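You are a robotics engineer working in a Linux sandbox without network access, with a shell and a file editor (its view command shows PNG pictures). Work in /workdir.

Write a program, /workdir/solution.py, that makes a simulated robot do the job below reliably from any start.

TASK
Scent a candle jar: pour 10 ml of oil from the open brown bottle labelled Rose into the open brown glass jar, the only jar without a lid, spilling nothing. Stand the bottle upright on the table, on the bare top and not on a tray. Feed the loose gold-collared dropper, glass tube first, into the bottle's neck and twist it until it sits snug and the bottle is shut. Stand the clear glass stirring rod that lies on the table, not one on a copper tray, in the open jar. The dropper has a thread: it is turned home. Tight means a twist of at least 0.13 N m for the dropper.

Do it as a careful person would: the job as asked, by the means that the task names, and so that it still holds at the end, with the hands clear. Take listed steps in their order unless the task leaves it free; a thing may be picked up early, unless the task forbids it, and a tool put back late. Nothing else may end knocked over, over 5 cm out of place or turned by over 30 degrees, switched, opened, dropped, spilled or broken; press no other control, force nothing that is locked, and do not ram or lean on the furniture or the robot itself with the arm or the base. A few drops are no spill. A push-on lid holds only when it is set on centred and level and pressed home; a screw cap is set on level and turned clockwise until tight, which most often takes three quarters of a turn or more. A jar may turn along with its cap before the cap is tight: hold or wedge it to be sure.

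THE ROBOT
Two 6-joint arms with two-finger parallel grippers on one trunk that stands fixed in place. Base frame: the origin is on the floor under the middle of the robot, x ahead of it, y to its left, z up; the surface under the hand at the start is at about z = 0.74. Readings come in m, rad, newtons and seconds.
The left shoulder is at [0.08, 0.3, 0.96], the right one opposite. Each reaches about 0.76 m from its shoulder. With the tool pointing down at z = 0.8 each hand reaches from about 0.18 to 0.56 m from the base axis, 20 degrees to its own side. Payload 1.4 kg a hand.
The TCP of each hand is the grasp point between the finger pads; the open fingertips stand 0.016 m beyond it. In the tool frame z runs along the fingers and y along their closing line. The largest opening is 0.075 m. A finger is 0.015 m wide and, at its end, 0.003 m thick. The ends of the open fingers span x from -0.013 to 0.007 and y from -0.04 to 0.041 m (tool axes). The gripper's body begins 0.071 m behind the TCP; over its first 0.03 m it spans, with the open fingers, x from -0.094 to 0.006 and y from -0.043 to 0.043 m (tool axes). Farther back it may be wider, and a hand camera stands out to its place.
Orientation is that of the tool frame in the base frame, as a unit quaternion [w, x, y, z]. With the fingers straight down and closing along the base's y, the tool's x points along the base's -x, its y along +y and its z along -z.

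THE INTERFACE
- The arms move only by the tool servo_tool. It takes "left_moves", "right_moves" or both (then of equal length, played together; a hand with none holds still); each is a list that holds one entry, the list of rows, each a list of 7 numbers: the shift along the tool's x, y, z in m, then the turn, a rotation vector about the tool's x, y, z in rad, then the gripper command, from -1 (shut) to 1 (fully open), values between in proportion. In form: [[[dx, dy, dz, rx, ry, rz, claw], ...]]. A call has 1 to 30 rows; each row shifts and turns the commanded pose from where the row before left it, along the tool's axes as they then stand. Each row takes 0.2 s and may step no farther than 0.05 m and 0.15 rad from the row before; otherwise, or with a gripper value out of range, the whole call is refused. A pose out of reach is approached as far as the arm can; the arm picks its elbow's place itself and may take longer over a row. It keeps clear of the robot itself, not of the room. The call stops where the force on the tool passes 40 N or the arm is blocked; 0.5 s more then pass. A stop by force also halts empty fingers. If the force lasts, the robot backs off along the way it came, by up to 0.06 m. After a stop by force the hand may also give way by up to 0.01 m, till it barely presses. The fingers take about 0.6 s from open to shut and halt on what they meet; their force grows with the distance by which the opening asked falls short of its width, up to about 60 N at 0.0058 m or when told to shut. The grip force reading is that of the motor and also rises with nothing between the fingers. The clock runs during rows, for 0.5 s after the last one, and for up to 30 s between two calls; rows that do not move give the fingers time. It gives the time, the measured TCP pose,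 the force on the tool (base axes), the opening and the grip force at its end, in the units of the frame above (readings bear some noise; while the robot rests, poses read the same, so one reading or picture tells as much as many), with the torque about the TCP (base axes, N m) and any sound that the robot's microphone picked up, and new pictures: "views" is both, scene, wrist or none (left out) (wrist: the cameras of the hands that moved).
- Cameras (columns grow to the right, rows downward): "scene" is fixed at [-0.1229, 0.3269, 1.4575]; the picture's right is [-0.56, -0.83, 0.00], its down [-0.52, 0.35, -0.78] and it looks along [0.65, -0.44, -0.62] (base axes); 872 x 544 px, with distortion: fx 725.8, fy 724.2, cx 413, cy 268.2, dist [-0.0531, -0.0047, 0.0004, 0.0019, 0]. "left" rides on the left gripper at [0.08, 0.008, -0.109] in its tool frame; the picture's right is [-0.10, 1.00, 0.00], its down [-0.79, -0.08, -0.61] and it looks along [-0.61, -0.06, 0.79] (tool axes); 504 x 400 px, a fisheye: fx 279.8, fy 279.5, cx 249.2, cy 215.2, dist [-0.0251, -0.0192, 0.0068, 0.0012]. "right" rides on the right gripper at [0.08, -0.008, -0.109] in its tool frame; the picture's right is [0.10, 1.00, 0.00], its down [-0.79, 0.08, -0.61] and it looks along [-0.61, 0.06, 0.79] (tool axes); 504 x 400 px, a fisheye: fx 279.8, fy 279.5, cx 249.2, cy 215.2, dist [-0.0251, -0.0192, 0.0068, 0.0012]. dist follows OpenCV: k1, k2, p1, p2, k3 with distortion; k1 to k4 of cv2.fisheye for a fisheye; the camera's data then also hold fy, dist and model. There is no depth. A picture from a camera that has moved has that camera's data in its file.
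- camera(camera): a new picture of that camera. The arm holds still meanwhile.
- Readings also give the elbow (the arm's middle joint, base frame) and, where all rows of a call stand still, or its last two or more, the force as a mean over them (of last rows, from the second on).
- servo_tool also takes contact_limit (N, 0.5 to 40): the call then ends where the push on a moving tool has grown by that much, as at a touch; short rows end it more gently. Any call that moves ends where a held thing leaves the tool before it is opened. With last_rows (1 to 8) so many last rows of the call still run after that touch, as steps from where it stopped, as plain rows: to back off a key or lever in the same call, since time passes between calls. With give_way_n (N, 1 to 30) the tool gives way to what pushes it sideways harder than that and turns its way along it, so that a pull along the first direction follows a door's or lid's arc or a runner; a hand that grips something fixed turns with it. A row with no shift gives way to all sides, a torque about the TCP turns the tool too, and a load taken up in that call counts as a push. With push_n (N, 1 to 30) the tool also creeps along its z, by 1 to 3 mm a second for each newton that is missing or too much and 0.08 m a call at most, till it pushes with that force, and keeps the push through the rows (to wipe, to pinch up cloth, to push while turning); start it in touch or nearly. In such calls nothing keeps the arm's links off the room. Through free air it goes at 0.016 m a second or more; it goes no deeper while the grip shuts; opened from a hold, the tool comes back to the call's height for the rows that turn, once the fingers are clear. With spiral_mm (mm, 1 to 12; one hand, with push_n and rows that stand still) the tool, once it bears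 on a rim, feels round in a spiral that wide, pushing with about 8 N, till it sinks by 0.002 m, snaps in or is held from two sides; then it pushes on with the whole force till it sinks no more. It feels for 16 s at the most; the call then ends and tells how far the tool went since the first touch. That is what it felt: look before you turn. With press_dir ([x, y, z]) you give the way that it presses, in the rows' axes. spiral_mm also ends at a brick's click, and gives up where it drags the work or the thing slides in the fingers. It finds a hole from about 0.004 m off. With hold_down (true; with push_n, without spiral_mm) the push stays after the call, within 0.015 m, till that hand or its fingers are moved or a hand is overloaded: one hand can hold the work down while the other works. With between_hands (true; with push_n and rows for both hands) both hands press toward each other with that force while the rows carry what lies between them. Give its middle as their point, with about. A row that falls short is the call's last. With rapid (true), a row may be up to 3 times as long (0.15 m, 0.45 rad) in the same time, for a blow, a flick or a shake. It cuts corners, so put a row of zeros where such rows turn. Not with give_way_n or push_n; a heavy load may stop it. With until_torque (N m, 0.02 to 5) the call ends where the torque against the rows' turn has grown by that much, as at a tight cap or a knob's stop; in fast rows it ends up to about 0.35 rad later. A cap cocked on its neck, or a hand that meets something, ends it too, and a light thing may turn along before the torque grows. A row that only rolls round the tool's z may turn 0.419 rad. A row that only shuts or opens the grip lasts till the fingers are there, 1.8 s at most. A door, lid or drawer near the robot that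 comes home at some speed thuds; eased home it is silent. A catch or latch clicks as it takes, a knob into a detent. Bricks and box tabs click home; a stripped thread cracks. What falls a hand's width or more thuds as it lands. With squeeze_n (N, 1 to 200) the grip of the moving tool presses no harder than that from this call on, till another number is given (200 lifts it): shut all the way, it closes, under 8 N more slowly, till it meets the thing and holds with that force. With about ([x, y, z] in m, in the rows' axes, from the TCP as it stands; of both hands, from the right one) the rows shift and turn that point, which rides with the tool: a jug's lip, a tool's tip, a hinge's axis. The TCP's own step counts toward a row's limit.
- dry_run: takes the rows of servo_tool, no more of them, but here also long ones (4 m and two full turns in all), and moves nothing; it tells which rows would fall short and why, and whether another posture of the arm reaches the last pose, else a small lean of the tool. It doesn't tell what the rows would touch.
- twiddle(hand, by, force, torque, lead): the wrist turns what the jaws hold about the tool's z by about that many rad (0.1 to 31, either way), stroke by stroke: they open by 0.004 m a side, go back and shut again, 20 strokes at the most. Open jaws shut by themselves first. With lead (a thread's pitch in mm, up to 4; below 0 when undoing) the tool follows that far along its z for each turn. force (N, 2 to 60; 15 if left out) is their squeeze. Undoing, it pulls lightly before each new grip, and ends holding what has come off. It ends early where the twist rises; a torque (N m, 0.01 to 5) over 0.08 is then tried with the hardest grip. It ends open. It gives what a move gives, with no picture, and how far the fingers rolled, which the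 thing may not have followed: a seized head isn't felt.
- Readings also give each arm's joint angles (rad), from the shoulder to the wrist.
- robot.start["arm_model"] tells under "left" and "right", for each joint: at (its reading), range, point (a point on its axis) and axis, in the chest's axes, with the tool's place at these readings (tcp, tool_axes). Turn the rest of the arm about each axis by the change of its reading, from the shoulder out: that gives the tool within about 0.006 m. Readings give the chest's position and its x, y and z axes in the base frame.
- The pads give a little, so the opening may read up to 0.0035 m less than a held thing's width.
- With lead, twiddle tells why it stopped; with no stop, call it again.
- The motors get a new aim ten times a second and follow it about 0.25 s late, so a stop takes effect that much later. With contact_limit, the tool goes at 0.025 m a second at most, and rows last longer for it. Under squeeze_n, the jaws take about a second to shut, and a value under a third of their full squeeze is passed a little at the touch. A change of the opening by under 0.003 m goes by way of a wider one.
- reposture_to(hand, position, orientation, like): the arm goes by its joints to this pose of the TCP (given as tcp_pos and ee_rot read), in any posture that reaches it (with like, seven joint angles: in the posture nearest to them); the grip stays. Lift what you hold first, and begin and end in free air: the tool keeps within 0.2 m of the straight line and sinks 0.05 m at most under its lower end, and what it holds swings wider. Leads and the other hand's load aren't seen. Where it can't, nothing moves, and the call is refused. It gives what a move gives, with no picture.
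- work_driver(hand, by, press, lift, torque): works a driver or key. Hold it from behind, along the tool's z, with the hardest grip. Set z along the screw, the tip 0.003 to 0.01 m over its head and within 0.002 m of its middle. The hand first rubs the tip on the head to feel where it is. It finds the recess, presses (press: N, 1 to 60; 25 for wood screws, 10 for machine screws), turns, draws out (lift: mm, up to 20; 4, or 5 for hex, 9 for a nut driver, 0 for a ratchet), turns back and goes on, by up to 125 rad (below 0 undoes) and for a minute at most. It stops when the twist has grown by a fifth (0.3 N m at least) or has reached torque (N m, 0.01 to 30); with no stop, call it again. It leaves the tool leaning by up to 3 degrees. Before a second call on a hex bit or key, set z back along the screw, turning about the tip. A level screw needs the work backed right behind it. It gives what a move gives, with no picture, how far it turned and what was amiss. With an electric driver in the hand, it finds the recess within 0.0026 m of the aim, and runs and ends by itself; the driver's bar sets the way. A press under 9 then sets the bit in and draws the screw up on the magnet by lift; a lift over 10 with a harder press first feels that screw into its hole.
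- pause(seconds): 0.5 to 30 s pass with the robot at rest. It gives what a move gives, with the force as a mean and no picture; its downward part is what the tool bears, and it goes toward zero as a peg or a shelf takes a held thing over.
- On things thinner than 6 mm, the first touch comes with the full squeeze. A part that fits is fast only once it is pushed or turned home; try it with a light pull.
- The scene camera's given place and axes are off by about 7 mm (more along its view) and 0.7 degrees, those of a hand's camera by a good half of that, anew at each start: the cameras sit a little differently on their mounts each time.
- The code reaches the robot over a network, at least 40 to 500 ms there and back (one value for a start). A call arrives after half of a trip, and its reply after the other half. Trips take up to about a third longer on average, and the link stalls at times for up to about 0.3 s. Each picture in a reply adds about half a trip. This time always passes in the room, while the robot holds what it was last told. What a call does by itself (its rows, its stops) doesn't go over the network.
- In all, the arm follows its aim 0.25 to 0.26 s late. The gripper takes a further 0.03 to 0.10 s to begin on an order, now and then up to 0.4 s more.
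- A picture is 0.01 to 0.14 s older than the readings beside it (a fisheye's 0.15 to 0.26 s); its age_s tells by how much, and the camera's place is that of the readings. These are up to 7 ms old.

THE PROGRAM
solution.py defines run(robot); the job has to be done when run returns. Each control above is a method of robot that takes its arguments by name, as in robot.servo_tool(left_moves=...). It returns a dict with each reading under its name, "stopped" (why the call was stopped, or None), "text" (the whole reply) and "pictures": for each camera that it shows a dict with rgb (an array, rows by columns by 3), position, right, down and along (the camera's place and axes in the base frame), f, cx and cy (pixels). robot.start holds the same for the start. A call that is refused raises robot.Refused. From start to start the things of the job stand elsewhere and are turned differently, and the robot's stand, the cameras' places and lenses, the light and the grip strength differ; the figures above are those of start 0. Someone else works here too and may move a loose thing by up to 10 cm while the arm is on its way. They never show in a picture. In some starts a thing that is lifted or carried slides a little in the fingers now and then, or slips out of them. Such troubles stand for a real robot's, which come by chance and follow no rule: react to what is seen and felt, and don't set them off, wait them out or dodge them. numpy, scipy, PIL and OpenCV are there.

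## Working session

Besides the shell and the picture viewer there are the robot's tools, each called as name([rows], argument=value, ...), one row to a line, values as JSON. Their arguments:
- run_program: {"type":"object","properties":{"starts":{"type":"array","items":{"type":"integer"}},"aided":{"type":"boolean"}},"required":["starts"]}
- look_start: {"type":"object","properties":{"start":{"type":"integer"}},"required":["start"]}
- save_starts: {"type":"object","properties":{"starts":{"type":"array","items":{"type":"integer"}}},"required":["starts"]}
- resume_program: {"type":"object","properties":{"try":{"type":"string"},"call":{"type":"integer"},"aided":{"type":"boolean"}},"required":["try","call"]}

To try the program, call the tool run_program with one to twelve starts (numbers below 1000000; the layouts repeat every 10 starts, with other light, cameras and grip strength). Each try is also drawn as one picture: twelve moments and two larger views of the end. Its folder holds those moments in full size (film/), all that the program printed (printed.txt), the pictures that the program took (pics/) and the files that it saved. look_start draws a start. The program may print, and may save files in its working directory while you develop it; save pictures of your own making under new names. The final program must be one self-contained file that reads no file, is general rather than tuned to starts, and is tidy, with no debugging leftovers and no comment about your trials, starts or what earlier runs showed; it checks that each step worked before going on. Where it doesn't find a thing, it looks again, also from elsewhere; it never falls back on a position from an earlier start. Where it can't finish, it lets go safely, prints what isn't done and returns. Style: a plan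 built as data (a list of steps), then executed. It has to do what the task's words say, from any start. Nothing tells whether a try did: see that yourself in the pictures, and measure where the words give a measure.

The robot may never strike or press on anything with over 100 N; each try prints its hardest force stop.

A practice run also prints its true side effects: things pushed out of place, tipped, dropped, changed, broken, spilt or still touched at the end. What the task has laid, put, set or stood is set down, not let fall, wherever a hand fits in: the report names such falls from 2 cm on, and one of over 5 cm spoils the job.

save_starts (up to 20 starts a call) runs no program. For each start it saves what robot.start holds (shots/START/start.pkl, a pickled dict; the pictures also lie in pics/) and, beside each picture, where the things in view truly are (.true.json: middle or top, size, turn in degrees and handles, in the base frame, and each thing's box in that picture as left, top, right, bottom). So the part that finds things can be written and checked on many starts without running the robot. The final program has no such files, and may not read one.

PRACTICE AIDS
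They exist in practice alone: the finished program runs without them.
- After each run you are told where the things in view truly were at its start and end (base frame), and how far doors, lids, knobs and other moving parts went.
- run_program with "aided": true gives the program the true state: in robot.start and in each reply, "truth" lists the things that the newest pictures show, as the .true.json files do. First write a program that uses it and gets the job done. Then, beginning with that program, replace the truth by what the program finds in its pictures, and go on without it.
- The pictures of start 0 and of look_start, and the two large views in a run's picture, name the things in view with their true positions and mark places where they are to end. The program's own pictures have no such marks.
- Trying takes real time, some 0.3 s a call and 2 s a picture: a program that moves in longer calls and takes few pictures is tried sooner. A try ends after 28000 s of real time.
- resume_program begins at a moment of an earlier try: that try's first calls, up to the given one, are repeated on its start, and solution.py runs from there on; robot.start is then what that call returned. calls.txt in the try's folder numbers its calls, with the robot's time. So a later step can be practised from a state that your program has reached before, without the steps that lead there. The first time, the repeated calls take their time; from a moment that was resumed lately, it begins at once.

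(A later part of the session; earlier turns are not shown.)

run_program(starts=[110,111,112,113,114,115,116,117,118,119])

```text
start 110: the program ran to its end; ended at 861 s after 368 calls; force stops 0; side effects: none; picture: runs/050_start110/film.png
truly, at the start (base frame, m): dropper bottle middle [0.465, 0.13, 0.787], turned -90.0 degrees; candle jar middle [0.548, 0.095, 0.785], turned -50.0 degrees; white table top [0.53, 0.0, 0.74], turned -90.0 degrees; glass stirring rod middle [0.32, -0.029, 0.744], turned -119.0 degrees; scent wheel chart middle [0.468, 0.358, 0.74], its own corners [[0.531, 0.421, 0.74], [0.405, 0.421, 0.74], [0.405, 0.295, 0.74], [0.531, 0.295, 0.74]], 100% lying open; scent wheel chart middle [0.475, -0.367, 0.74], its own corners [[0.413, -0.303, 0.74], [0.411, -0.429, 0.741], [0.537, -0.431, 0.74], [0.539, -0.305, 0.74]], 100% lying open; fragrance sheet middle [0.539, -0.231, 0.74], its own corners [[0.645, -0.287, 0.74], [0.644, -0.173, 0.74], [0.432, -0.175, 0.74], [0.433, -0.289, 0.74]], 100% lying open; pen middle [0.545, -0.448, 0.744], turned -4.0 degrees; fragrance sheet middle [0.51, 0.489, 0.74], its own corners [[0.617, 0.434, 0.74], [0.615, 0.548, 0.74], [0.403, 0.545, 0.74], [0.405, 0.431, 0.741]], 100% lying open; pen middle [0.553, -0.484, 0.744], turned 1.0 degrees; dropper middle [0.354, 0.06, 0.751], turned -90.0 degrees; copper tray middle [0.533, 0.095, 0.747], turned -89.0 degrees; instruction card middle [0.54, -0.09, 0.74], turned -91.0 degrees; pen middle [0.561, -0.52, 0.744], turned 6.0 degrees; wooden wick holder middle [0.529, 0.051, 0.743], turned 1.0 degrees; ink pad middle [0.679, -0.387, 0.745], turned -90.0 degrees
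truly, at the end (base frame, m): candle jar middle [0.548, 0.095, 0.785], turned -50.0 degrees; white table top [0.53, 0.0, 0.74], turned -90.0 degrees; glass stirring rod middle [0.566, 0.086, 0.808], turned 154.0 degrees; scent wheel chart middle [0.468, 0.358, 0.74], its own corners [[0.531, 0.421, 0.74], [0.405, 0.421, 0.74], [0.405, 0.295, 0.74], [0.531, 0.295, 0.74]], 100% lying open; scent wheel chart middle [0.475, -0.367, 0.74], its own corners [[0.413, -0.303, 0.74], [0.411, -0.429, 0.741], [0.537, -0.431, 0.74], [0.539, -0.305, 0.74]], 100% lying open; fragrance sheet middle [0.51, 0.489, 0.74], its own corners [[0.617, 0.434, 0.74], [0.615, 0.548, 0.74], [0.403, 0.545, 0.74], [0.405, 0.431, 0.741]], 100% lying open; pen middle [0.545, -0.448, 0.744], turned -4.0 degrees; pen middle [0.553, -0.484, 0.744], turned 1.0 degrees; pen middle [0.561, -0.52, 0.744], turned 6.0 degrees; fragrance sheet middle [0.539, -0.231, 0.74], its own corners [[0.645, -0.287, 0.74], [0.644, -0.173, 0.74], [0.432, -0.175, 0.74], [0.433, -0.289, 0.74]], 100% lying open; instruction card middle [0.525, 0.625, 0.74], turned -88.0 degrees; kitchen scale tare button middle [0.474, -0.715, 0.759], slid to -0.0 (shut 0.0, open 0.002); kitchen scale middle [0.56, -0.66, 0.749], turned -90.0 degrees; ink pad middle [0.679, -0.387, 0.745], turned -90.0 degrees; rubber stamp middle [0.69, -0.48, 0.779], turned -90.0 degrees; copper tray middle [0.533, 0.095, 0.747], turned -89.0 degrees
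truly, parts that move: ink pad's lid turns from 0 (shut) to 180 (open) degrees: 180 at the start, 180 to 180 on the way, 180 at the end; unit button slides from 0 (shut) to 1 (open) mm: -0 at the start, -0 to -0 on the way, -0 at the end; hold button slides from 0 (shut) to 1 (open) mm: -0 at the start, -0 to -0 on the way, -0 at the end; power button slides from 0 (shut) to 1 (open) mm: -0 at the start, -0 to -0 on the way, -0 at the end; kitchen scale tare button slides from 0 (shut) to 2 (open) mm: -0 at the start, -0 to -0 on the way, -0 at the end
The bottle has lost 9.6 ml.
The dropper bears a twist of 0.28 N m.
While trying to stand the rod in the jar: the rod is not where it was.
The job is done.

start 111: the program ran to its end; ended at 704 s after 364 calls; force stops 0; side effects: none; picture: runs/050_start111/film.png
truly, at the start (base frame, m): dropper bottle middle [0.466, 0.192, 0.787], turned -90.0 degrees; candle jar middle [0.548, 0.195, 0.785], turned -50.0 degrees; white table top [0.53, 0.1, 0.74], turned -90.0 degrees; glass stirring rod middle [0.379, -0.063, 0.744], turned -123.0 degrees; scent wheel chart middle [0.475, -0.267, 0.74], its own corners [[0.413, -0.203, 0.74], [0.411, -0.329, 0.741], [0.537, -0.331, 0.74], [0.539, -0.205, 0.74]], 100% lying open; dropper middle [0.354, 0.16, 0.751], turned -90.0 degrees; pen middle [0.545, -0.348, 0.744], turned -4.0 degrees; copper tray middle [0.533, 0.195, 0.747], turned -89.0 degrees; pen middle [0.553, -0.384, 0.744], turned 1.0 degrees; scent wheel chart middle [0.468, 0.458, 0.74], its own corners [[0.531, 0.521, 0.74], [0.405, 0.521, 0.74], [0.405, 0.395, 0.74], [0.531, 0.395, 0.74]], 100% lying open; unit button middle [0.447, 0.106, 0.758], slid to -0.0 (shut 0.0,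 open 0.001); power button middle [0.437, 0.101, 0.758], slid to -0.0 (shut 0.0, open 0.001); pen middle [0.561, -0.42, 0.744], turned 6.0 degrees; wooden wick holder middle [0.529, 0.151, 0.743], turned 1.0 degrees; hold button middle [0.447, 0.096, 0.758], slid to -0.0 (shut 0.0, open 0.001); probe thermometer middle [0.532, 0.104, 0.749], turned 2.0 degrees
truly, at the end (base frame, m): dropper bottle middle [0.373, 0.257, 0.785], turned -110.0 degrees; candle jar middle [0.549, 0.195, 0.785], turned -50.0 degrees; white table top [0.53, 0.1, 0.74], turned -90.0 degrees; glass stirring rod middle [0.567, 0.196, 0.807], turned -170.0 degrees; dropper middle [0.373, 0.257, 0.801], turned 172.0 degrees; scent wheel chart middle [0.468, 0.458, 0.74], its own corners [[0.531, 0.521, 0.74], [0.405, 0.521, 0.74], [0.405, 0.395, 0.74], [0.531, 0.395, 0.74]], 100% lying open; scent wheel chart middle [0.475, -0.267, 0.74], its own corners [[0.413, -0.203, 0.74], [0.411, -0.329, 0.741], [0.537, -0.331, 0.74], [0.539, -0.205, 0.74]], 100% lying open; pen middle [0.553, -0.384, 0.744], turned 1.0 degrees; pen middle [0.545, -0.348, 0.744], turned -4.0 degrees; kitchen scale tare button middle [0.474, -0.615, 0.759], slid to -0.0 (shut 0.0, open 0.002); pen middle [0.561, -0.42, 0.744], turned 6.0 degrees; fragrance sheet middle [0.51, 0.589, 0.74], its own corners [[0.617, 0.534, 0.74], [0.615, 0.648, 0.74], [0.403, 0.645, 0.74], [0.405, 0.531, 0.741]], 100% lying open; kitchen scale middle [0.56, -0.56, 0.749], turned -90.0 degrees; copper tray middle [0.533, 0.195, 0.747], turned -89.0 degrees; unit button middle [0.447, 0.106, 0.758], slid to -0.0 (shut 0.0, open 0.001); power button middle [0.437, 0.101, 0.758], slid to -0.0 (shut 0.0, open 0.001)
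truly, parts that move: unit button slides from 0 (shut) to 1 (open) mm: -0 at the start, -0 to -0 on the way, -0 at the end; power button slides from 0 (shut) to 1 (open) mm: -0 at the start, -0 to -0 on the way, -0 at the end; hold button slides from 0 (shut) to 1 (open) mm: -0 at the start, -0 to -0 on the way, -0 at the end; kitchen scale tare button slides from 0 (shut) to 2 (open) mm: -0 at the start, -0 to -0 on the way, -0 at the end
The bottle has lost 10.2 ml.
The dropper bears a twist of 0.26 N m.
While trying to stand the rod in the jar: the rod is not where it was.
The job is done.

start 112: the program ran to its end; ended at 692 s after 337 calls; force stops 0; side effects: none; picture: runs/050_start112/film.png
truly, at the start (base frame, m): dropper bottle middle [0.515, 0.23, 0.787], turned -90.0 degrees; candle jar middle [0.598, 0.195, 0.785], turned -50.0 degrees; white table top [0.58, 0.1, 0.74], turned -90.0 degrees; glass stirring rod middle [0.372, -0.031, 0.744], turned -111.0 degrees; dropper middle [0.404, 0.16, 0.751], turned -90.0 degrees; scent wheel chart middle [0.525, -0.267, 0.74], its own corners [[0.463, -0.203, 0.74], [0.461, -0.329, 0.741], [0.587, -0.331, 0.74], [0.589, -0.205, 0.74]], 100% lying open; pen middle [0.595, -0.348, 0.744], turned -4.0 degrees; scent wheel chart middle [0.518, 0.458, 0.74], its own corners [[0.581, 0.521, 0.74], [0.455, 0.521, 0.74], [0.455, 0.395, 0.74], [0.581, 0.395, 0.74]], 100% lying open; power button middle [0.487, 0.101, 0.758], slid to -0.0 (shut 0.0, open 0.001); copper tray middle [0.583, 0.195, 0.747], turned -89.0 degrees; pen middle [0.603, -0.384, 0.744], turned 1.0 degrees; probe thermometer middle [0.582, 0.104, 0.749], turned 2.0 degrees; wooden wick holder middle [0.579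, 0.151, 0.743], turned 1.0 degrees; pen middle [0.611, -0.42, 0.744], turned 6.0 degrees; fragrance sheet middle [0.589, -0.131, 0.74], its own corners [[0.695, -0.187, 0.74], [0.694, -0.073, 0.74], [0.482, -0.075, 0.74], [0.483, -0.189, 0.74]], 100% lying open; round-headed scent strip middle [0.645, 0.178, 0.751], turned 43.0 degrees
truly, at the end (base frame, m): dropper bottle middle [0.327, 0.253, 0.785], turned -90.0 degrees; candle jar middle [0.598, 0.195, 0.785], turned -50.0 degrees; white table top [0.58, 0.1, 0.74], turned -90.0 degrees; glass stirring rod middle [0.618, 0.19, 0.808], turned 165.0 degrees; dropper middle [0.327, 0.253, 0.801], turned 149.0 degrees; scent wheel chart middle [0.518, 0.458, 0.74], its own corners [[0.581, 0.521, 0.74], [0.455, 0.521, 0.74], [0.455, 0.395, 0.74], [0.581, 0.395, 0.74]], 100% lying open; scent wheel chart middle [0.525, -0.267, 0.74], its own corners [[0.463, -0.203, 0.74], [0.461, -0.329, 0.741], [0.587, -0.331, 0.74], [0.589, -0.205, 0.74]], 100% lying open; kitchen scale tare button middle [0.524, -0.615, 0.759], slid to -0.0 (shut 0.0, open 0.002); pen middle [0.595, -0.348, 0.744], turned -4.0 degrees; pen middle [0.611, -0.42, 0.744], turned 6.0 degrees; fragrance sheet middle [0.56, 0.589, 0.74], its own corners [[0.667, 0.534, 0.74], [0.665, 0.648, 0.74], [0.453, 0.645, 0.74], [0.455, 0.531, 0.741]], 100% lying open; kitchen scale middle [0.61, -0.56, 0.749], turned -90.0 degrees; copper tray middle [0.583, 0.195, 0.747], turned -89.0 degrees; power button middle [0.487, 0.101, 0.758], slid to -0.0 (shut 0.0, open 0.001); unit button middle [0.497, 0.106, 0.758], slid to -0.0 (shut 0.0, open 0.001); hold button middle [0.497, 0.096, 0.758], slid to -0.0 (shut 0.0, open 0.001)
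truly, parts that move: power button slides from 0 (shut) to 1 (open) mm: -0 at the start, -0 to -0 on the way, -0 at the end; unit button slides from 0 (shut) to 1 (open) mm: -0 at the start, -0 to -0 on the way, -0 at the end; hold button slides from 0 (shut) to 1 (open) mm: -0 at the start, -0 to -0 on the way, -0 at the end; kitchen scale tare button slides from 0 (shut) to 2 (open) mm: -0 at the start, -0 to -0 on the way, -0 at the end
The bottle has lost 9.6 ml.
The dropper bears a twist of 0.26 N m.
The job is done.

start 113: the program ran to its end; ended at 745 s after 344 calls; force stops 0; side effects: none; picture: runs/050_start113/film.png
truly, at the start (base frame, m): dropper bottle middle [0.518, 0.032, 0.787], turned -64.0 degrees; candle jar middle [0.598, 0.045, 0.785], turned -50.0 degrees; white table top [0.58, -0.05, 0.74], turned -90.0 degrees; glass stirring rod middle [0.402, -0.117, 0.744], turned 79.0 degrees; scent wheel chart middle [0.518, 0.308, 0.74], its own corners [[0.581, 0.371, 0.74], [0.455, 0.371, 0.74], [0.455, 0.245, 0.74], [0.581, 0.245, 0.74]], 100% lying open; scent wheel chart middle [0.525, -0.417, 0.74], its own corners [[0.463, -0.353, 0.74], [0.461, -0.479, 0.741], [0.587, -0.481, 0.74], [0.589, -0.355, 0.74]], 100% lying open; fragrance sheet middle [0.589, -0.281, 0.74], its own corners [[0.695, -0.337, 0.74], [0.694, -0.223, 0.74], [0.482, -0.225, 0.74], [0.483, -0.339, 0.74]], 100% lying open; fragrance sheet middle [0.56, 0.439, 0.74], its own corners [[0.667, 0.384, 0.74], [0.665, 0.498, 0.74], [0.453, 0.495, 0.74], [0.455, 0.381, 0.741]], 100% lying open; instruction card middle [0.59, -0.14, 0.74], turned -91.0 degrees; hold button middle [0.497, -0.054, 0.758], slid to -0.0 (shut 0.0, open 0.001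); power button middle [0.487, -0.049, 0.758], slid to -0.0 (shut 0.0, open 0.001); unit button middle [0.497, -0.044, 0.758], slid to -0.0 (shut 0.0, open 0.001); pen middle [0.595, -0.498, 0.744], turned -4.0 degrees; probe thermometer middle [0.582, -0.046, 0.749], turned 2.0 degrees; dropper middle [0.404, 0.01, 0.751], turned -90.0 degrees; pen middle [0.603, -0.534, 0.744], turned 1.0 degrees
truly, at the end (base frame, m): dropper bottle middle [0.365, 0.189, 0.785], turned -94.0 degrees; candle jar middle [0.598, 0.045, 0.785], turned -50.0 degrees; white table top [0.58, -0.05, 0.74], turned -90.0 degrees; glass stirring rod middle [0.614, 0.056, 0.807], turned -148.0 degrees; dropper middle [0.365, 0.189, 0.801], turned 137.0 degrees; scent wheel chart middle [0.525, -0.417, 0.74], its own corners [[0.463, -0.353, 0.74], [0.461, -0.479, 0.741], [0.587, -0.481, 0.74], [0.589, -0.355, 0.74]], 100% lying open; scent wheel chart middle [0.518, 0.308, 0.74], its own corners [[0.581, 0.371, 0.74], [0.455, 0.371, 0.74], [0.455, 0.245, 0.74], [0.581, 0.245, 0.74]], 100% lying open; fragrance sheet middle [0.56, 0.439, 0.74], its own corners [[0.667, 0.384, 0.74], [0.665, 0.498, 0.74], [0.453, 0.495, 0.74], [0.455, 0.381, 0.741]], 100% lying open; pen middle [0.595, -0.498, 0.744], turned -4.0 degrees; instruction card middle [0.575, 0.575, 0.74], turned -88.0 degrees; pen middle [0.603, -0.534, 0.744], turned 1.0 degrees; fragrance sheet middle [0.589, -0.281, 0.74], its own corners [[0.695, -0.337, 0.74], [0.694, -0.223, 0.74], [0.482, -0.225, 0.74], [0.483, -0.339, 0.74]], 100% lying open; probe thermometer middle [0.571, 0.686, 0.749], turned -1.0 degrees; pen middle [0.611, -0.57, 0.744], turned 6.0 degrees
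truly, parts that move: hold button slides from 0 (shut) to 1 (open) mm: -0 at the start, -0 to -0 on the way, -0 at the end; power button slides from 0 (shut) to 1 (open) mm: -0 at the start, -0 to -0 on the way, -0 at the end; unit button slides from 0 (shut) to 1 (open) mm: -0 at the start, -0 to -0 on the way, -0 at the end
The bottle has lost 10.3 ml.
The dropper bears a twist of 0.28 N m.
The job is done.

start 114: the program ran to its end; ended at 777 s after 336 calls; force stops 0; side effects: none; picture: runs/050_start114/film.png
truly, at the start (base frame, m): dropper bottle middle [0.465, 0.13, 0.787], turned -90.0 degrees; candle jar middle [0.548, 0.095, 0.785], turned -50.0 degrees; white table top [0.53, 0.0, 0.74], turned -90.0 degrees; glass stirring rod middle [0.374, -0.172, 0.744], turned -115.0 degrees; scent wheel chart middle [0.468, 0.358, 0.74], its own corners [[0.531, 0.421, 0.74], [0.405, 0.421, 0.74], [0.405, 0.295, 0.74], [0.531, 0.295, 0.74]], 100% lying open; scent wheel chart middle [0.475, -0.367, 0.74], its own corners [[0.413, -0.303, 0.74], [0.411, -0.429, 0.741], [0.537, -0.431, 0.74], [0.539, -0.305, 0.74]], 100% lying open; fragrance sheet middle [0.539, -0.231, 0.74], its own corners [[0.645, -0.287, 0.74], [0.644, -0.173, 0.74], [0.432, -0.175, 0.74], [0.433, -0.289, 0.74]], 100% lying open; pen middle [0.545, -0.448, 0.744], turned -4.0 degrees; fragrance sheet middle [0.51, 0.489, 0.74], its own corners [[0.617, 0.434, 0.74], [0.615, 0.548, 0.74], [0.403, 0.545, 0.74], [0.405, 0.431, 0.741]], 100% lying open; pen middle [0.553, -0.484, 0.744], turned 1.0 degrees; dropper middle [0.354, 0.06, 0.751], turned -90.0 degrees; copper tray middle [0.533, 0.095, 0.747], turned -89.0 degrees; instruction card middle [0.54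, -0.09, 0.74], turned -91.0 degrees; pen middle [0.561, -0.52, 0.744], turned 6.0 degrees; wooden wick holder middle [0.529, 0.051, 0.743], turned 1.0 degrees; unit button middle [0.447, 0.006, 0.758], slid to -0.0 (shut 0.0, open 0.001)
truly, at the end (base frame, m): dropper bottle middle [0.398, 0.236, 0.785], turned -102.0 degrees; candle jar middle [0.548, 0.095, 0.785], turned -50.0 degrees; white table top [0.53, 0.0, 0.74], turned -90.0 degrees; glass stirring rod middle [0.563, 0.106, 0.807], turned -139.0 degrees; dropper middle [0.398, 0.236, 0.801], turned 176.0 degrees; scent wheel chart middle [0.468, 0.358, 0.74], its own corners [[0.531, 0.421, 0.74], [0.405, 0.421, 0.74], [0.405, 0.295, 0.74], [0.531, 0.295, 0.74]], 100% lying open; scent wheel chart middle [0.475, -0.367, 0.74], its own corners [[0.413, -0.303, 0.74], [0.411, -0.429, 0.741], [0.537, -0.431, 0.74], [0.539, -0.305, 0.74]], 100% lying open; fragrance sheet middle [0.51, 0.489, 0.74], its own corners [[0.617, 0.434, 0.74], [0.615, 0.548, 0.74], [0.403, 0.545, 0.74], [0.405, 0.431, 0.741]], 100% lying open; pen middle [0.545, -0.448, 0.744], turned -4.0 degrees; pen middle [0.553, -0.484, 0.744], turned 1.0 degrees; pen middle [0.561, -0.52, 0.744], turned 6.0 degrees; fragrance sheet middle [0.539, -0.231, 0.74], its own corners [[0.645, -0.287, 0.74], [0.644, -0.173, 0.74], [0.432, -0.175, 0.74], [0.433, -0.289, 0.74]], 100% lying open; instruction card middle [0.525, 0.625, 0.74], turned -88.0 degrees; kitchen scale tare button middle [0.474, -0.715, 0.759], slid to -0.0 (shut 0.0, open 0.002); kitchen scale middle [0.56, -0.66, 0.749], turned -90.0 degrees; probe thermometer middle [0.521, 0.736, 0.749], turned -1.0 degrees
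truly, parts that move: unit button slides from 0 (shut) to 1 (open) mm: -0 at the start, -0 to -0 on the way, -0 at the end; ink pad's lid turns from 0 (shut) to 180 (open) degrees: 180 at the start, 180 to 180 on the way, 180 at the end; hold button slides from 0 (shut) to 1 (open) mm: -0 at the start, -0 to -0 on the way, -0 at the end; power button slides from 0 (shut) to 1 (open) mm: -0 at the start, -0 to -0 on the way, -0 at the end; kitchen scale tare button slides from 0 (shut) to 2 (open) mm: -0 at the start, -0 to -0 on the way, -0 at the end
The bottle has lost 10.2 ml.
The dropper bears a twist of 0.23 N m.
The job is done.

start 115: the program ran to its end; ended at 697 s after 322 calls; force stops 0; side effects: none; picture: runs/050_start115/film.png
truly, at the start (base frame, m): dropper bottle middle [0.467, 0.117, 0.787], turned 78.0 degrees; candle jar middle [0.548, 0.095, 0.785], turned -50.0 degrees; white table top [0.53, 0.0, 0.74], turned -90.0 degrees; glass stirring rod middle [0.307, -0.096, 0.744], turned 90.0 degrees; scent wheel chart middle [0.468, 0.358, 0.74], its own corners [[0.531, 0.421, 0.74], [0.405, 0.421, 0.74], [0.405, 0.295, 0.74], [0.531, 0.295, 0.74]], 100% lying open; scent wheel chart middle [0.475, -0.367, 0.74], its own corners [[0.413, -0.303, 0.74], [0.411, -0.429, 0.741], [0.537, -0.431, 0.74], [0.539, -0.305, 0.74]], 100% lying open; fragrance sheet middle [0.539, -0.231, 0.74], its own corners [[0.645, -0.287, 0.74], [0.644, -0.173, 0.74], [0.432, -0.175, 0.74], [0.433, -0.289, 0.74]], 100% lying open; pen middle [0.545, -0.448, 0.744], turned -4.0 degrees; fragrance sheet middle [0.51, 0.489, 0.74], its own corners [[0.617, 0.434, 0.74], [0.615, 0.548, 0.74], [0.403, 0.545, 0.74], [0.405, 0.431, 0.741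]], 100% lying open; pen middle [0.553, -0.484, 0.744], turned 1.0 degrees; dropper middle [0.354, 0.06, 0.751], turned -90.0 degrees; copper tray middle [0.533, 0.095, 0.747], turned -89.0 degrees; instruction card middle [0.54, -0.09, 0.74], turned -91.0 degrees; pen middle [0.561, -0.52, 0.744], turned 6.0 degrees; wooden wick holder middle [0.529, 0.051, 0.743], turned 1.0 degrees; unit button middle [0.447, 0.006, 0.758], slid to -0.0 (shut 0.0, open 0.001)
truly, at the end (base frame, m): dropper bottle middle [0.397, 0.227, 0.785], turned 73.0 degrees; candle jar middle [0.548, 0.095, 0.785], turned -50.0 degrees; white table top [0.53, 0.0, 0.74], turned -90.0 degrees; glass stirring rod middle [0.565, 0.103, 0.808], turned 40.0 degrees; dropper middle [0.397, 0.227, 0.801], turned 177.0 degrees; scent wheel chart middle [0.468, 0.358, 0.74], its own corners [[0.531, 0.421, 0.74], [0.405, 0.421, 0.74], [0.405, 0.295, 0.74], [0.531, 0.295, 0.74]], 100% lying open; scent wheel chart middle [0.475, -0.367, 0.74], its own corners [[0.413, -0.303, 0.74], [0.411, -0.429, 0.741], [0.537, -0.431, 0.74], [0.539, -0.305, 0.74]], 100% lying open; fragrance sheet middle [0.51, 0.489, 0.74], its own corners [[0.617, 0.434, 0.74], [0.615, 0.548, 0.74], [0.403, 0.545, 0.74], [0.405, 0.431, 0.741]], 100% lying open; pen middle [0.545, -0.448, 0.744], turned -4.0 degrees; pen middle [0.553, -0.484, 0.744], turned 1.0 degrees; pen middle [0.561, -0.52, 0.744], turned 6.0 degrees; fragrance sheet middle [0.539, -0.231, 0.74], its own corners [[0.645, -0.287, 0.74], [0.644, -0.173, 0.74], [0.432, -0.175, 0.74], [0.433, -0.289, 0.74]], 100% lying open; instruction card middle [0.525, 0.625, 0.74], turned -88.0 degrees; kitchen scale tare button middle [0.474, -0.715, 0.759], slid to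 -0.0 (shut 0.0, open 0.002); kitchen scale middle [0.56, -0.66, 0.749], turned -90.0 degrees; ink pad middle [0.679, -0.387, 0.745], turned -90.0 degrees
truly, parts that move: unit button slides from 0 (shut) to 1 (open) mm: -0 at the start, -0 to -0 on the way, -0 at the end; ink pad's lid turns from 0 (shut) to 180 (open) degrees: 180 at the start, 180 to 180 on the way, 180 at the end; hold button slides from 0 (shut) to 1 (open) mm: -0 at the start, -0 to -0 on the way, -0 at the end; power button slides from 0 (shut) to 1 (open) mm: -0 at the start, -0 to -0 on the way, -0 at the end; kitchen scale tare button slides from 0 (shut) to 2 (open) mm: -0 at the start, -0 to -0 on the way, -0 at the end
The bottle has lost 9.7 ml.
The dropper bears a twist of 0.23 N m.
The job is done.

start 116: the program ran to its end; ended at 597 s after 325 calls; force stops 0; side effects: none; picture: runs/050_start116/film.png
truly, at the start (base frame, m): dropper bottle middle [0.465, 0.13, 0.787], turned -90.0 degrees; candle jar middle [0.548, 0.095, 0.785], turned -50.0 degrees; white table top [0.53, 0.0, 0.74], turned -90.0 degrees; glass stirring rod middle [0.271, -0.198, 0.744], turned 156.0 degrees; scent wheel chart middle [0.468, 0.358, 0.74], its own corners [[0.531, 0.421, 0.74], [0.405, 0.421, 0.74], [0.405, 0.295, 0.74], [0.531, 0.295, 0.74]], 100% lying open; scent wheel chart middle [0.475, -0.367, 0.74], its own corners [[0.413, -0.303, 0.74], [0.411, -0.429, 0.741], [0.537, -0.431, 0.74], [0.539, -0.305, 0.74]], 100% lying open; fragrance sheet middle [0.539, -0.231, 0.74], its own corners [[0.645, -0.287, 0.74], [0.644, -0.173, 0.74], [0.432, -0.175, 0.74], [0.433, -0.289, 0.74]], 100% lying open; pen middle [0.545, -0.448, 0.744], turned -4.0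 degrees; fragrance sheet middle [0.51, 0.489, 0.74], its own corners [[0.617, 0.434, 0.74], [0.615, 0.548, 0.74], [0.403, 0.545, 0.74], [0.405, 0.431, 0.741]], 100% lying open; pen middle [0.553, -0.484, 0.744], turned 1.0 degrees; dropper middle [0.354, 0.06, 0.751], turned -90.0 degrees; copper tray middle [0.533, 0.095, 0.747], turned -89.0 degrees; instruction card middle [0.54, -0.09, 0.74], turned -91.0 degrees; pen middle [0.561, -0.52, 0.744], turned 6.0 degrees; wooden wick holder middle [0.529, 0.051, 0.743], turned 1.0 degrees; hold button middle [0.447, -0.004, 0.758], slid to -0.0 (shut 0.0, open 0.001)
truly, at the end (base frame, m): dropper bottle middle [0.384, 0.24, 0.785], turned -91.0 degrees; candle jar middle [0.548, 0.095, 0.785], turned -50.0 degrees; white table top [0.53, 0.0, 0.74], turned -90.0 degrees; glass stirring rod middle [0.562, 0.109, 0.808], turned -144.0 degrees; dropper middle [0.384, 0.24, 0.801], turned 137.0 degrees; scent wheel chart middle [0.468, 0.358, 0.74], its own corners [[0.531, 0.421, 0.74], [0.405, 0.421, 0.74], [0.405, 0.295, 0.74], [0.531, 0.295, 0.74]], 100% lying open; scent wheel chart middle [0.475, -0.367, 0.74], its own corners [[0.413, -0.303, 0.74], [0.411, -0.429, 0.741], [0.537, -0.431, 0.74], [0.539, -0.305, 0.74]], 100% lying open; fragrance sheet middle [0.51, 0.489, 0.74], its own corners [[0.617, 0.434, 0.74], [0.615, 0.548, 0.74], [0.403, 0.545, 0.74], [0.405, 0.431, 0.741]], 100% lying open; pen middle [0.545, -0.448, 0.744], turned -4.0 degrees; pen middle [0.553, -0.484, 0.744], turned 1.0 degrees; pen middle [0.561, -0.52, 0.744], turned 6.0 degrees; instruction card middle [0.525, 0.625, 0.74], turned -88.0 degrees; fragrance sheet middle [0.539, -0.231, 0.74], its own corners [[0.645, -0.287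, 0.74], [0.644, -0.173, 0.74], [0.432, -0.175, 0.74], [0.433, -0.289, 0.74]], 100% lying open; kitchen scale tare button middle [0.474, -0.715, 0.759], slid to -0.0 (shut 0.0, open 0.002); kitchen scale middle [0.56, -0.66, 0.749], turned -90.0 degrees; ink pad middle [0.679, -0.387, 0.745], turned -90.0 degrees
truly, parts that move: hold button slides from 0 (shut) to 1 (open) mm: -0 at the start, -0 to -0 on the way, -0 at the end; ink pad's lid turns from 0 (shut) to 180 (open) degrees: 180 at the start, 180 to 180 on the way, 180 at the end; unit button slides from 0 (shut) to 1 (open) mm: -0 at the start, -0 to -0 on the way, -0 at the end; power button slides from 0 (shut) to 1 (open) mm: -0 at the start, -0 to -0 on the way, -0 at the end; kitchen scale tare button slides from 0 (shut) to 2 (open) mm: -0 at the start, -0 to -0 on the way, -0 at the end
The bottle has lost 10.4 ml.
The dropper bears a twist of 0.27 N m.
The job is done.

start 117: the program ran to its end; ended at 769 s after 406 calls; force stops 0; side effects: none; picture: runs/050_start117/film.png
truly, at the start (base frame, m): dropper bottle middle [0.466, 0.103, 0.787], turned -71.0 degrees; candle jar middle [0.548, 0.095, 0.785], turned -50.0 degrees; white table top [0.53, 0.0, 0.74], turned -90.0 degrees; glass stirring rod middle [0.354, -0.055, 0.744], turned -58.0 degrees; scent wheel chart middle [0.468, 0.358, 0.74], its own corners [[0.531, 0.421, 0.74], [0.405, 0.421, 0.74], [0.405, 0.295, 0.74], [0.531, 0.295, 0.74]], 100% lying open; scent wheel chart middle [0.475, -0.367, 0.74], its own corners [[0.413, -0.303, 0.74], [0.411, -0.429, 0.741], [0.537, -0.431, 0.74], [0.539, -0.305, 0.74]], 100% lying open; fragrance sheet middle [0.539, -0.231, 0.74], its own corners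 [[0.645, -0.287, 0.74], [0.644, -0.173, 0.74], [0.432, -0.175, 0.74], [0.433, -0.289, 0.74]], 100% lying open; pen middle [0.545, -0.448, 0.744], turned -4.0 degrees; fragrance sheet middle [0.51, 0.489, 0.74], its own corners [[0.617, 0.434, 0.74], [0.615, 0.548, 0.74], [0.403, 0.545, 0.74], [0.405, 0.431, 0.741]], 100% lying open; pen middle [0.553, -0.484, 0.744], turned 1.0 degrees; dropper middle [0.354, 0.06, 0.751], turned -90.0 degrees; copper tray middle [0.533, 0.095, 0.747], turned -89.0 degrees; instruction card middle [0.54, -0.09, 0.74], turned -91.0 degrees; pen middle [0.561, -0.52, 0.744], turned 6.0 degrees; wooden wick holder middle [0.529, 0.051, 0.743], turned 1.0 degrees; unit button middle [0.447, 0.006, 0.758], slid to -0.0 (shut 0.0, open 0.001)
truly, at the end (base frame, m): dropper bottle middle [0.368, 0.235, 0.785], turned -65.0 degrees; candle jar middle [0.548, 0.095, 0.785], turned -50.0 degrees; white table top [0.53, 0.0, 0.74], turned -90.0 degrees; glass stirring rod middle [0.563, 0.106, 0.807], turned -141.0 degrees; dropper middle [0.368, 0.235, 0.801], turned 178.0 degrees; scent wheel chart middle [0.468, 0.358, 0.74], its own corners [[0.531, 0.421, 0.74], [0.405, 0.421, 0.74], [0.405, 0.295, 0.74], [0.531, 0.295, 0.74]], 100% lying open; scent wheel chart middle [0.475, -0.367, 0.74], its own corners [[0.413, -0.303, 0.74], [0.411, -0.429, 0.741], [0.537, -0.431, 0.74], [0.539, -0.305, 0.74]], 100% lying open; fragrance sheet middle [0.51, 0.489, 0.74], its own corners [[0.617, 0.434, 0.74], [0.615, 0.548, 0.74], [0.403, 0.545, 0.74], [0.405, 0.431, 0.741]], 100% lying open; pen middle [0.545, -0.448, 0.744], turned -4.0 degrees; pen middle [0.553, -0.484, 0.744], turned 1.0 degrees; pen middle [0.561, -0.52, 0.744], turned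 6.0 degrees; instruction card middle [0.525, 0.625, 0.74], turned -88.0 degrees; fragrance sheet middle [0.539, -0.231, 0.74], its own corners [[0.645, -0.287, 0.74], [0.644, -0.173, 0.74], [0.432, -0.175, 0.74], [0.433, -0.289, 0.74]], 100% lying open; kitchen scale tare button middle [0.474, -0.715, 0.759], slid to -0.0 (shut 0.0, open 0.002); kitchen scale middle [0.56, -0.66, 0.749], turned -90.0 degrees; ink pad middle [0.679, -0.387, 0.745], turned -90.0 degrees
truly, parts that move: unit button slides from 0 (shut) to 1 (open) mm: -0 at the start, -0 to -0 on the way, -0 at the end; ink pad's lid turns from 0 (shut) to 180 (open) degrees: 180 at the start, 180 to 180 on the way, 180 at the end; hold button slides from 0 (shut) to 1 (open) mm: -0 at the start, -0 to -0 on the way, -0 at the end; power button slides from 0 (shut) to 1 (open) mm: -0 at the start, -0 to -0 on the way, -0 at the end; kitchen scale tare button slides from 0 (shut) to 2 (open) mm: -0 at the start, -0 to -0 on the way, -0 at the end
While trying to pour 10 ml of oil into the jar: the bottle has slid in the fingers.
The bottle has lost 10.1 ml.
The dropper bears a twist of 0.25 N m.
The job is done.

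start 118: the program ran to its end; ended at 649 s after 344 calls; force stops 0; side effects: none; picture: runs/050_start118/film.png
truly, at the start (base frame, m): dropper bottle middle [0.47, 0.07, 0.787], turned -20.0 degrees; candle jar middle [0.548, 0.045, 0.785], turned -50.0 degrees; white table top [0.53, -0.05, 0.74], turned -90.0 degrees; glass stirring rod middle [0.321, -0.087, 0.744], turned -99.0 degrees; scent wheel chart middle [0.468, 0.308, 0.74], its own corners [[0.531, 0.371, 0.74], [0.405, 0.371, 0.74], [0.405, 0.245, 0.74], [0.531, 0.245, 0.74]], 100% lying open; scent wheel chart middle [0.475, -0.417, 0.74], its own corners [[0.413, -0.353, 0.74], [0.411, -0.479, 0.741], [0.537, -0.481, 0.74], [0.539, -0.355, 0.74]], 100% lying open; fragrance sheet middle [0.539, -0.281, 0.74], its own corners [[0.645, -0.337, 0.74], [0.644, -0.223, 0.74], [0.432, -0.225, 0.74], [0.433, -0.339, 0.74]], 100% lying open; fragrance sheet middle [0.51, 0.439, 0.74], its own corners [[0.617, 0.384, 0.74], [0.615, 0.498, 0.74], [0.403, 0.495, 0.74], [0.405, 0.381, 0.741]], 100% lying open; instruction card middle [0.54, -0.14, 0.74], turned -91.0 degrees; hold button middle [0.447, -0.054, 0.758], slid to -0.0 (shut 0.0, open 0.001); pen middle [0.545, -0.498, 0.744], turned -4.0 degrees; power button middle [0.437, -0.049, 0.758], slid to -0.0 (shut 0.0, open 0.001); unit button middle [0.447, -0.044, 0.758], slid to -0.0 (shut 0.0, open 0.001); probe thermometer middle [0.532, -0.046, 0.749], turned 2.0 degrees; pen middle [0.553, -0.534, 0.744], turned 1.0 degrees; copper tray middle [0.533, 0.045, 0.747], turned -89.0 degrees
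truly, at the end (base frame, m): dropper bottle middle [0.397, 0.181, 0.785], turned -36.0 degrees; candle jar middle [0.547, 0.047, 0.785], turned -49.0 degrees; white table top [0.53, -0.05, 0.74], turned -90.0 degrees; glass stirring rod middle [0.563, 0.057, 0.807], turned -145.0 degrees; scent wheel chart middle [0.475, -0.417, 0.74], its own corners [[0.413, -0.353, 0.74], [0.411, -0.479, 0.741], [0.537, -0.481, 0.74], [0.539, -0.355, 0.74]], 100% lying open; scent wheel chart middle [0.468, 0.308, 0.74], its own corners [[0.531, 0.371, 0.74], [0.405, 0.371, 0.74], [0.405, 0.245, 0.74], [0.531, 0.245, 0.74]], 100% lying open; dropper middle [0.397, 0.181, 0.801], turned 179.0 degrees; fragrance sheet middle [0.51, 0.439, 0.74], its own corners [[0.617, 0.384, 0.74], [0.615, 0.498, 0.74], [0.403, 0.495, 0.74], [0.405, 0.381, 0.741]], 100% lying open; pen middle [0.545, -0.498, 0.744], turned -4.0 degrees; pen middle [0.553, -0.534, 0.744], turned 1.0 degrees; instruction card middle [0.525, 0.575, 0.74], turned -88.0 degrees; fragrance sheet middle [0.539, -0.281, 0.74], its own corners [[0.645, -0.337, 0.74], [0.644, -0.223, 0.74], [0.432, -0.225, 0.74], [0.433, -0.339, 0.74]], 100% lying open; pen middle [0.561, -0.57, 0.744], turned 6.0 degrees; instruction card middle [0.54, -0.14, 0.74], turned -91.0 degrees; ink pad middle [0.679, -0.437, 0.745], turned -90.0 degrees; kitchen scale tare button middle [0.474, -0.765, 0.759], slid to -0.0 (shut 0.0, open 0.002)
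truly, parts that move: hold button slides from 0 (shut) to 1 (open) mm: -0 at the start, -0 to -0 on the way, -0 at the end; power button slides from 0 (shut) to 1 (open) mm: -0 at the start, -0 to -0 on the way, -0 at the end; unit button slides from 0 (shut) to 1 (open) mm: -0 at the start, -0 to -0 on the way, -0 at the end; kitchen scale tare button slides from 0 (shut) to 2 (open) mm: -0 at the start, -0 to -0 on the way, -0 at the end
The bottle has lost 9.7 ml.
The dropper bears a twist of 0.26 N m.
The job is done.

start 119: the program ran to its end; ended at 690 s after 384 calls; force stops 0; side effects: none; picture: runs/050_start119/film.png
truly, at the start (base frame, m): dropper bottle middle [0.465, 0.13, 0.787], turned -90.0 degrees; candle jar middle [0.548, 0.095, 0.785], turned -50.0 degrees; white table top [0.53, 0.0, 0.74], turned -90.0 degrees; glass stirring rod middle [0.328, -0.023, 0.744], turned 149.0 degrees; scent wheel chart middle [0.468, 0.358, 0.74], its own corners [[0.531, 0.421, 0.74], [0.405, 0.421, 0.74], [0.405, 0.295, 0.74], [0.531, 0.295, 0.74]], 100% lying open; scent wheel chart middle [0.475, -0.367, 0.74], its own corners [[0.413, -0.303, 0.74], [0.411, -0.429, 0.741], [0.537, -0.431, 0.74], [0.539, -0.305, 0.74]], 100% lying open; fragrance sheet middle [0.539, -0.231, 0.74], its own corners [[0.645, -0.287, 0.74], [0.644, -0.173, 0.74], [0.432, -0.175, 0.74], [0.433, -0.289, 0.74]], 100% lying open; pen middle [0.545, -0.448, 0.744], turned -4.0 degrees; fragrance sheet middle [0.51, 0.489, 0.74], its own corners [[0.617, 0.434, 0.74], [0.615, 0.548, 0.74], [0.403, 0.545, 0.74], [0.405, 0.431, 0.741]], 100% lying open; pen middle [0.553, -0.484, 0.744], turned 1.0 degrees; dropper middle [0.354, 0.06, 0.751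], turned -90.0 degrees; copper tray middle [0.533, 0.095, 0.747], turned -89.0 degrees; instruction card middle [0.54, -0.09, 0.74], turned -91.0 degrees; pen middle [0.561, -0.52, 0.744], turned 6.0 degrees; wooden wick holder middle [0.529, 0.051, 0.743], turned 1.0 degrees; unit button middle [0.447, 0.006, 0.758], slid to -0.0 (shut 0.0, open 0.001)
truly, at the end (base frame, m): dropper bottle middle [0.392, 0.238, 0.785], turned -73.0 degrees; candle jar middle [0.548, 0.095, 0.785], turned -50.0 degrees; white table top [0.53, 0.0, 0.74], turned -90.0 degrees; glass stirring rod middle [0.562, 0.108, 0.807], turned -142.0 degrees; dropper middle [0.392, 0.238, 0.801], turned 178.0 degrees; scent wheel chart middle [0.468, 0.358, 0.74], its own corners [[0.531, 0.421, 0.74], [0.405, 0.421, 0.74], [0.405, 0.295, 0.74], [0.531, 0.295, 0.74]], 100% lying open; scent wheel chart middle [0.475, -0.367, 0.74], its own corners [[0.413, -0.303, 0.74], [0.411, -0.429, 0.741], [0.537, -0.431, 0.74], [0.539, -0.305, 0.74]], 100% lying open; fragrance sheet middle [0.51, 0.489, 0.74], its own corners [[0.617, 0.434, 0.74], [0.615, 0.548, 0.74], [0.403, 0.545, 0.74], [0.405, 0.431, 0.741]], 100% lying open; pen middle [0.545, -0.448, 0.744], turned -4.0 degrees; pen middle [0.553, -0.484, 0.744], turned 1.0 degrees; pen middle [0.561, -0.52, 0.744], turned 6.0 degrees; fragrance sheet middle [0.539, -0.231, 0.74], its own corners [[0.645, -0.287, 0.74], [0.644, -0.173, 0.74], [0.432, -0.175, 0.74], [0.433, -0.289, 0.74]], 100% lying open; instruction card middle [0.525, 0.625, 0.74], turned -88.0 degrees; kitchen scale tare button middle [0.474, -0.715, 0.759], slid to -0.0 (shut 0.0, open 0.002); kitchen scale middle [0.56, -0.66, 0.749], turned -90.0 degrees; ink pad middle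 [0.679, -0.387, 0.745], turned -90.0 degrees
truly, parts that move: unit button slides from 0 (shut) to 1 (open) mm: -0 at the start, -0 to -0 on the way, -0 at the end; ink pad's lid turns from 0 (shut) to 180 (open) degrees: 180 at the start, 180 to 180 on the way, 180 at the end; hold button slides from 0 (shut) to 1 (open) mm: -0 at the start, -0 to -0 on the way, -0 at the end; power button slides from 0 (shut) to 1 (open) mm: -0 at the start, -0 to -0 on the way, -0 at the end; kitchen scale tare button slides from 0 (shut) to 2 (open) mm: -0 at the start, -0 to -0 on the way, -0 at the end
While trying to pour 10 ml of oil into the jar: the bottle has slid in the fingers.
The bottle has lost 10.1 ml.
The dropper bears a twist of 0.24 N m.
The job is done.
```

View /workdir/runs/050_start110/film.png

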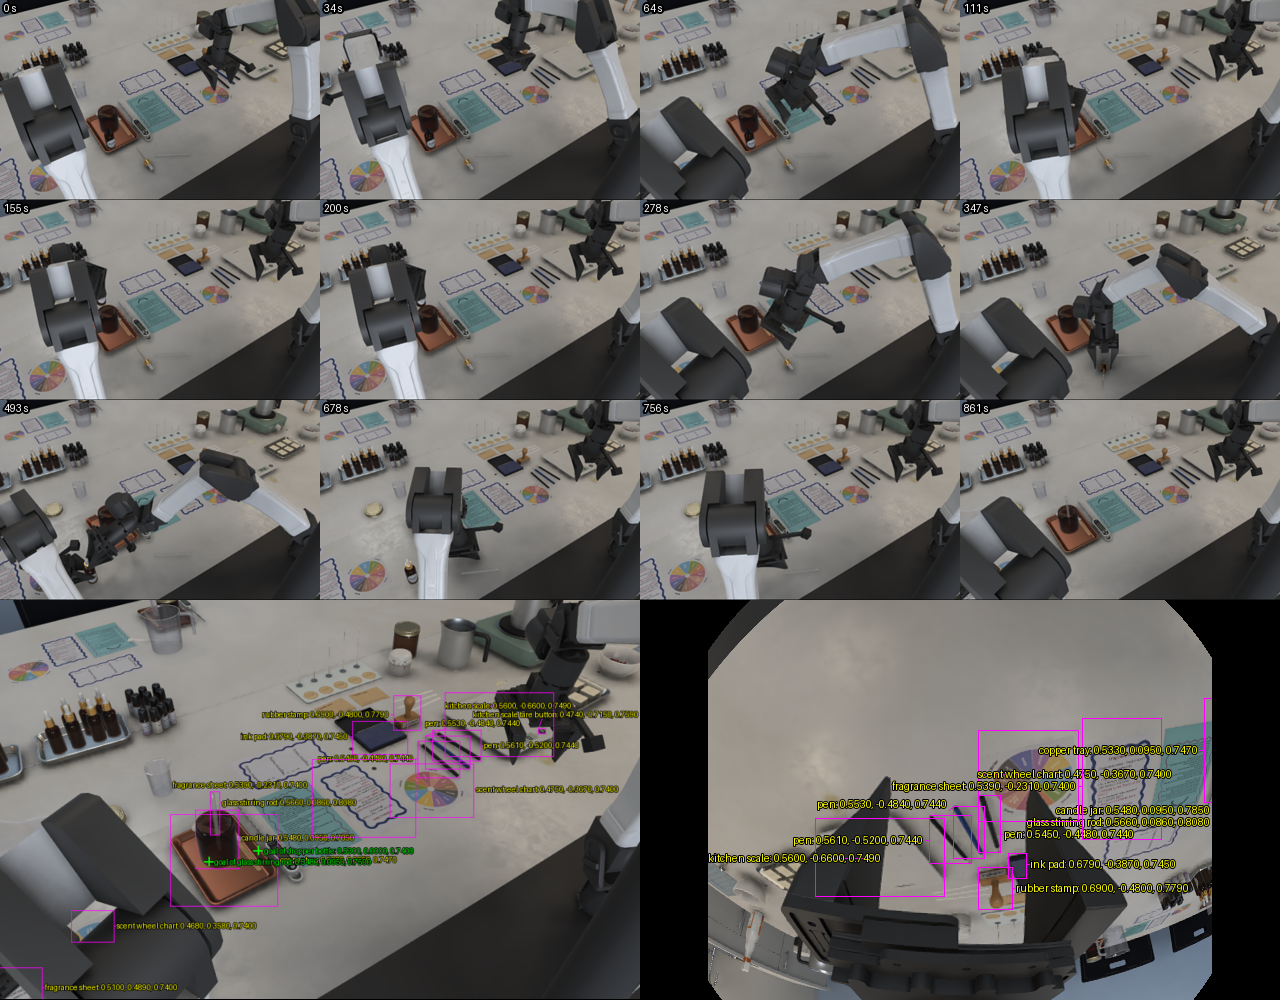

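```bash
cd /workdir/runs/050_start110; ls; ls film; ls pics | grep png | tail -50 | tr '\n' ' '; echo; tail -5 calls.txt | cut -c1-300
```

```text
calls.txt
film
film.png
pics
printed.txt
solution.py
00_0s.png
01_34s.png
02_64s.png
03_111s.png
04_155s.png
05_200s.png
06_278s.png
07_347s.png
08_493s.png
09_678s.png
10_756s.png
11_861s.png
057_left.png 061_left.png 065_left.png 069_left.png 073_left.png 081_left.png 086_left.png 094_left.png 098_left.png 106_left.png 110_left.png 118_left.png 122_left.png 130_left.png 135_left.png 146_left.png 151_right.png 154_right.png 158_right.png 166_right.png 182_right.png 185_right.png 188_right.png 196_right.png 204_right.png 205_left.png 218_right.png 219_left.png 223_right.png 224_left.png 256_right.png 328_right.png 332_right.png 335_right.png 339_left.png 347_left.png 354_left.png 357_left.png 362_right.png 365_right.png 368_right.png 371_right.png 376_left.png 380_left.png 389_right.png 390_left.png 394_right.png 403_right.png 415_left.png 418_left.png 
364 850.1 s camera
365 853.5 s servo_tool
366 855.2 s pause
367 855.7 s camera
368 860.7 s servo_tool
```

```bash
cd /workdir/runs/050_start110 && OMP_NUM_THREADS=1 python3 - <<'EOF'
from PIL import Image, ImageDraw
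names=['328_right','389_right','394_right','403_right','415_left','418_left']
W,H=504,400
sheet=Image.new('RGB',(W*3,H*2))
for i,n in enumerate(names):
    im=Image.open(f'pics/{n}.png').convert('RGB').rotate(180)
    ImageDraw.Draw(im).text((5,5),n,fill=(255,255,0))
    sheet.paste(im,((i%3)*W,(i//3)*H))
sheet.save('/workdir/dev/last110.png')
EOF
```

```text
(no output)
```

View /workdir/dev/last110.png

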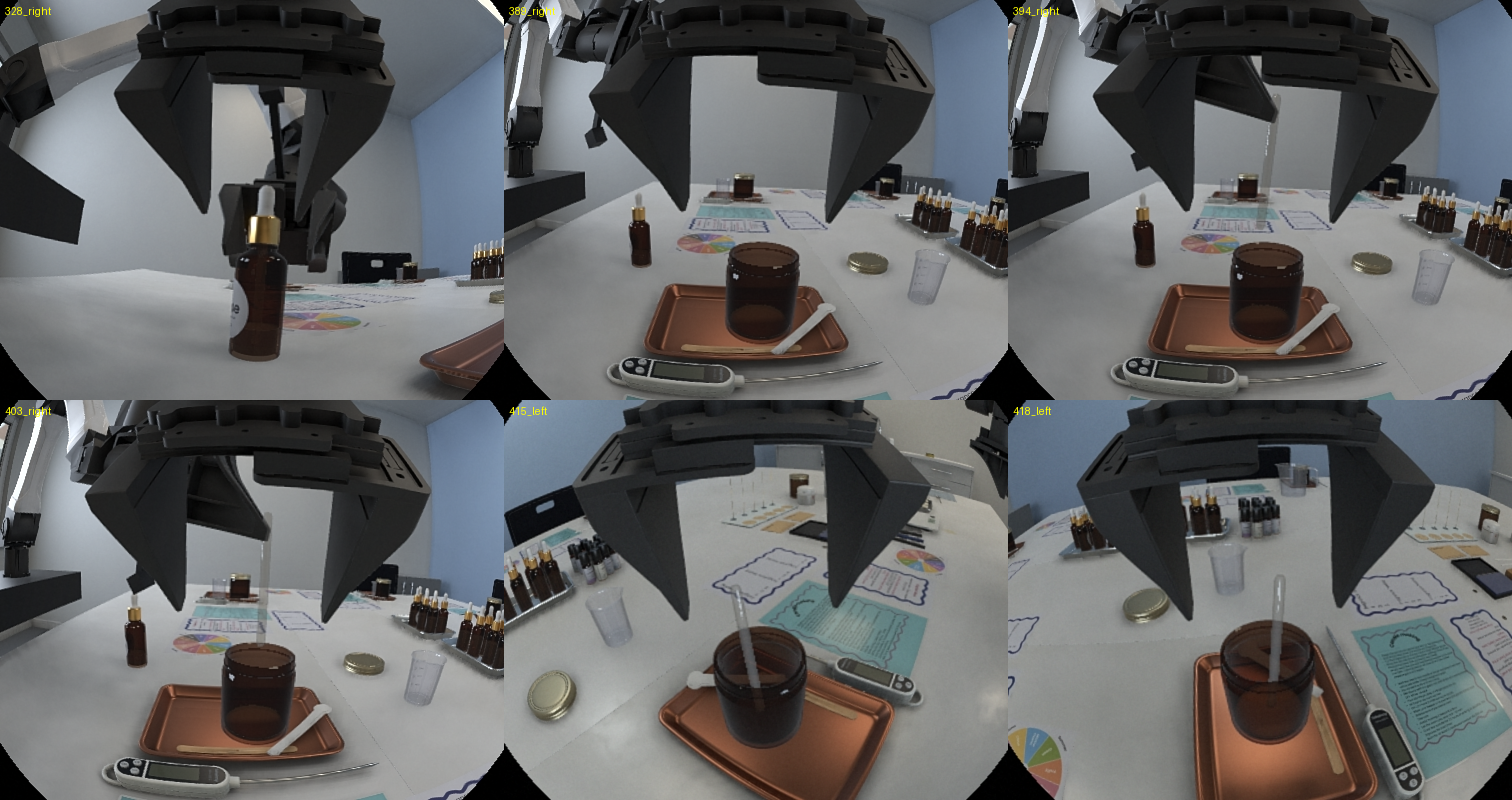

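```bash
cd /workdir; cmp solution.py runs/050_start119/solution.py && echo "solution.py is the version that was tried"; grep -nE "open\(|imread|imwrite|pickle|np\.load|np\.save|truth|LOG" solution.py || echo "no file access, truth or logging"
```

```text
solution.py is the version that was tried
no file access, truth or logging
```

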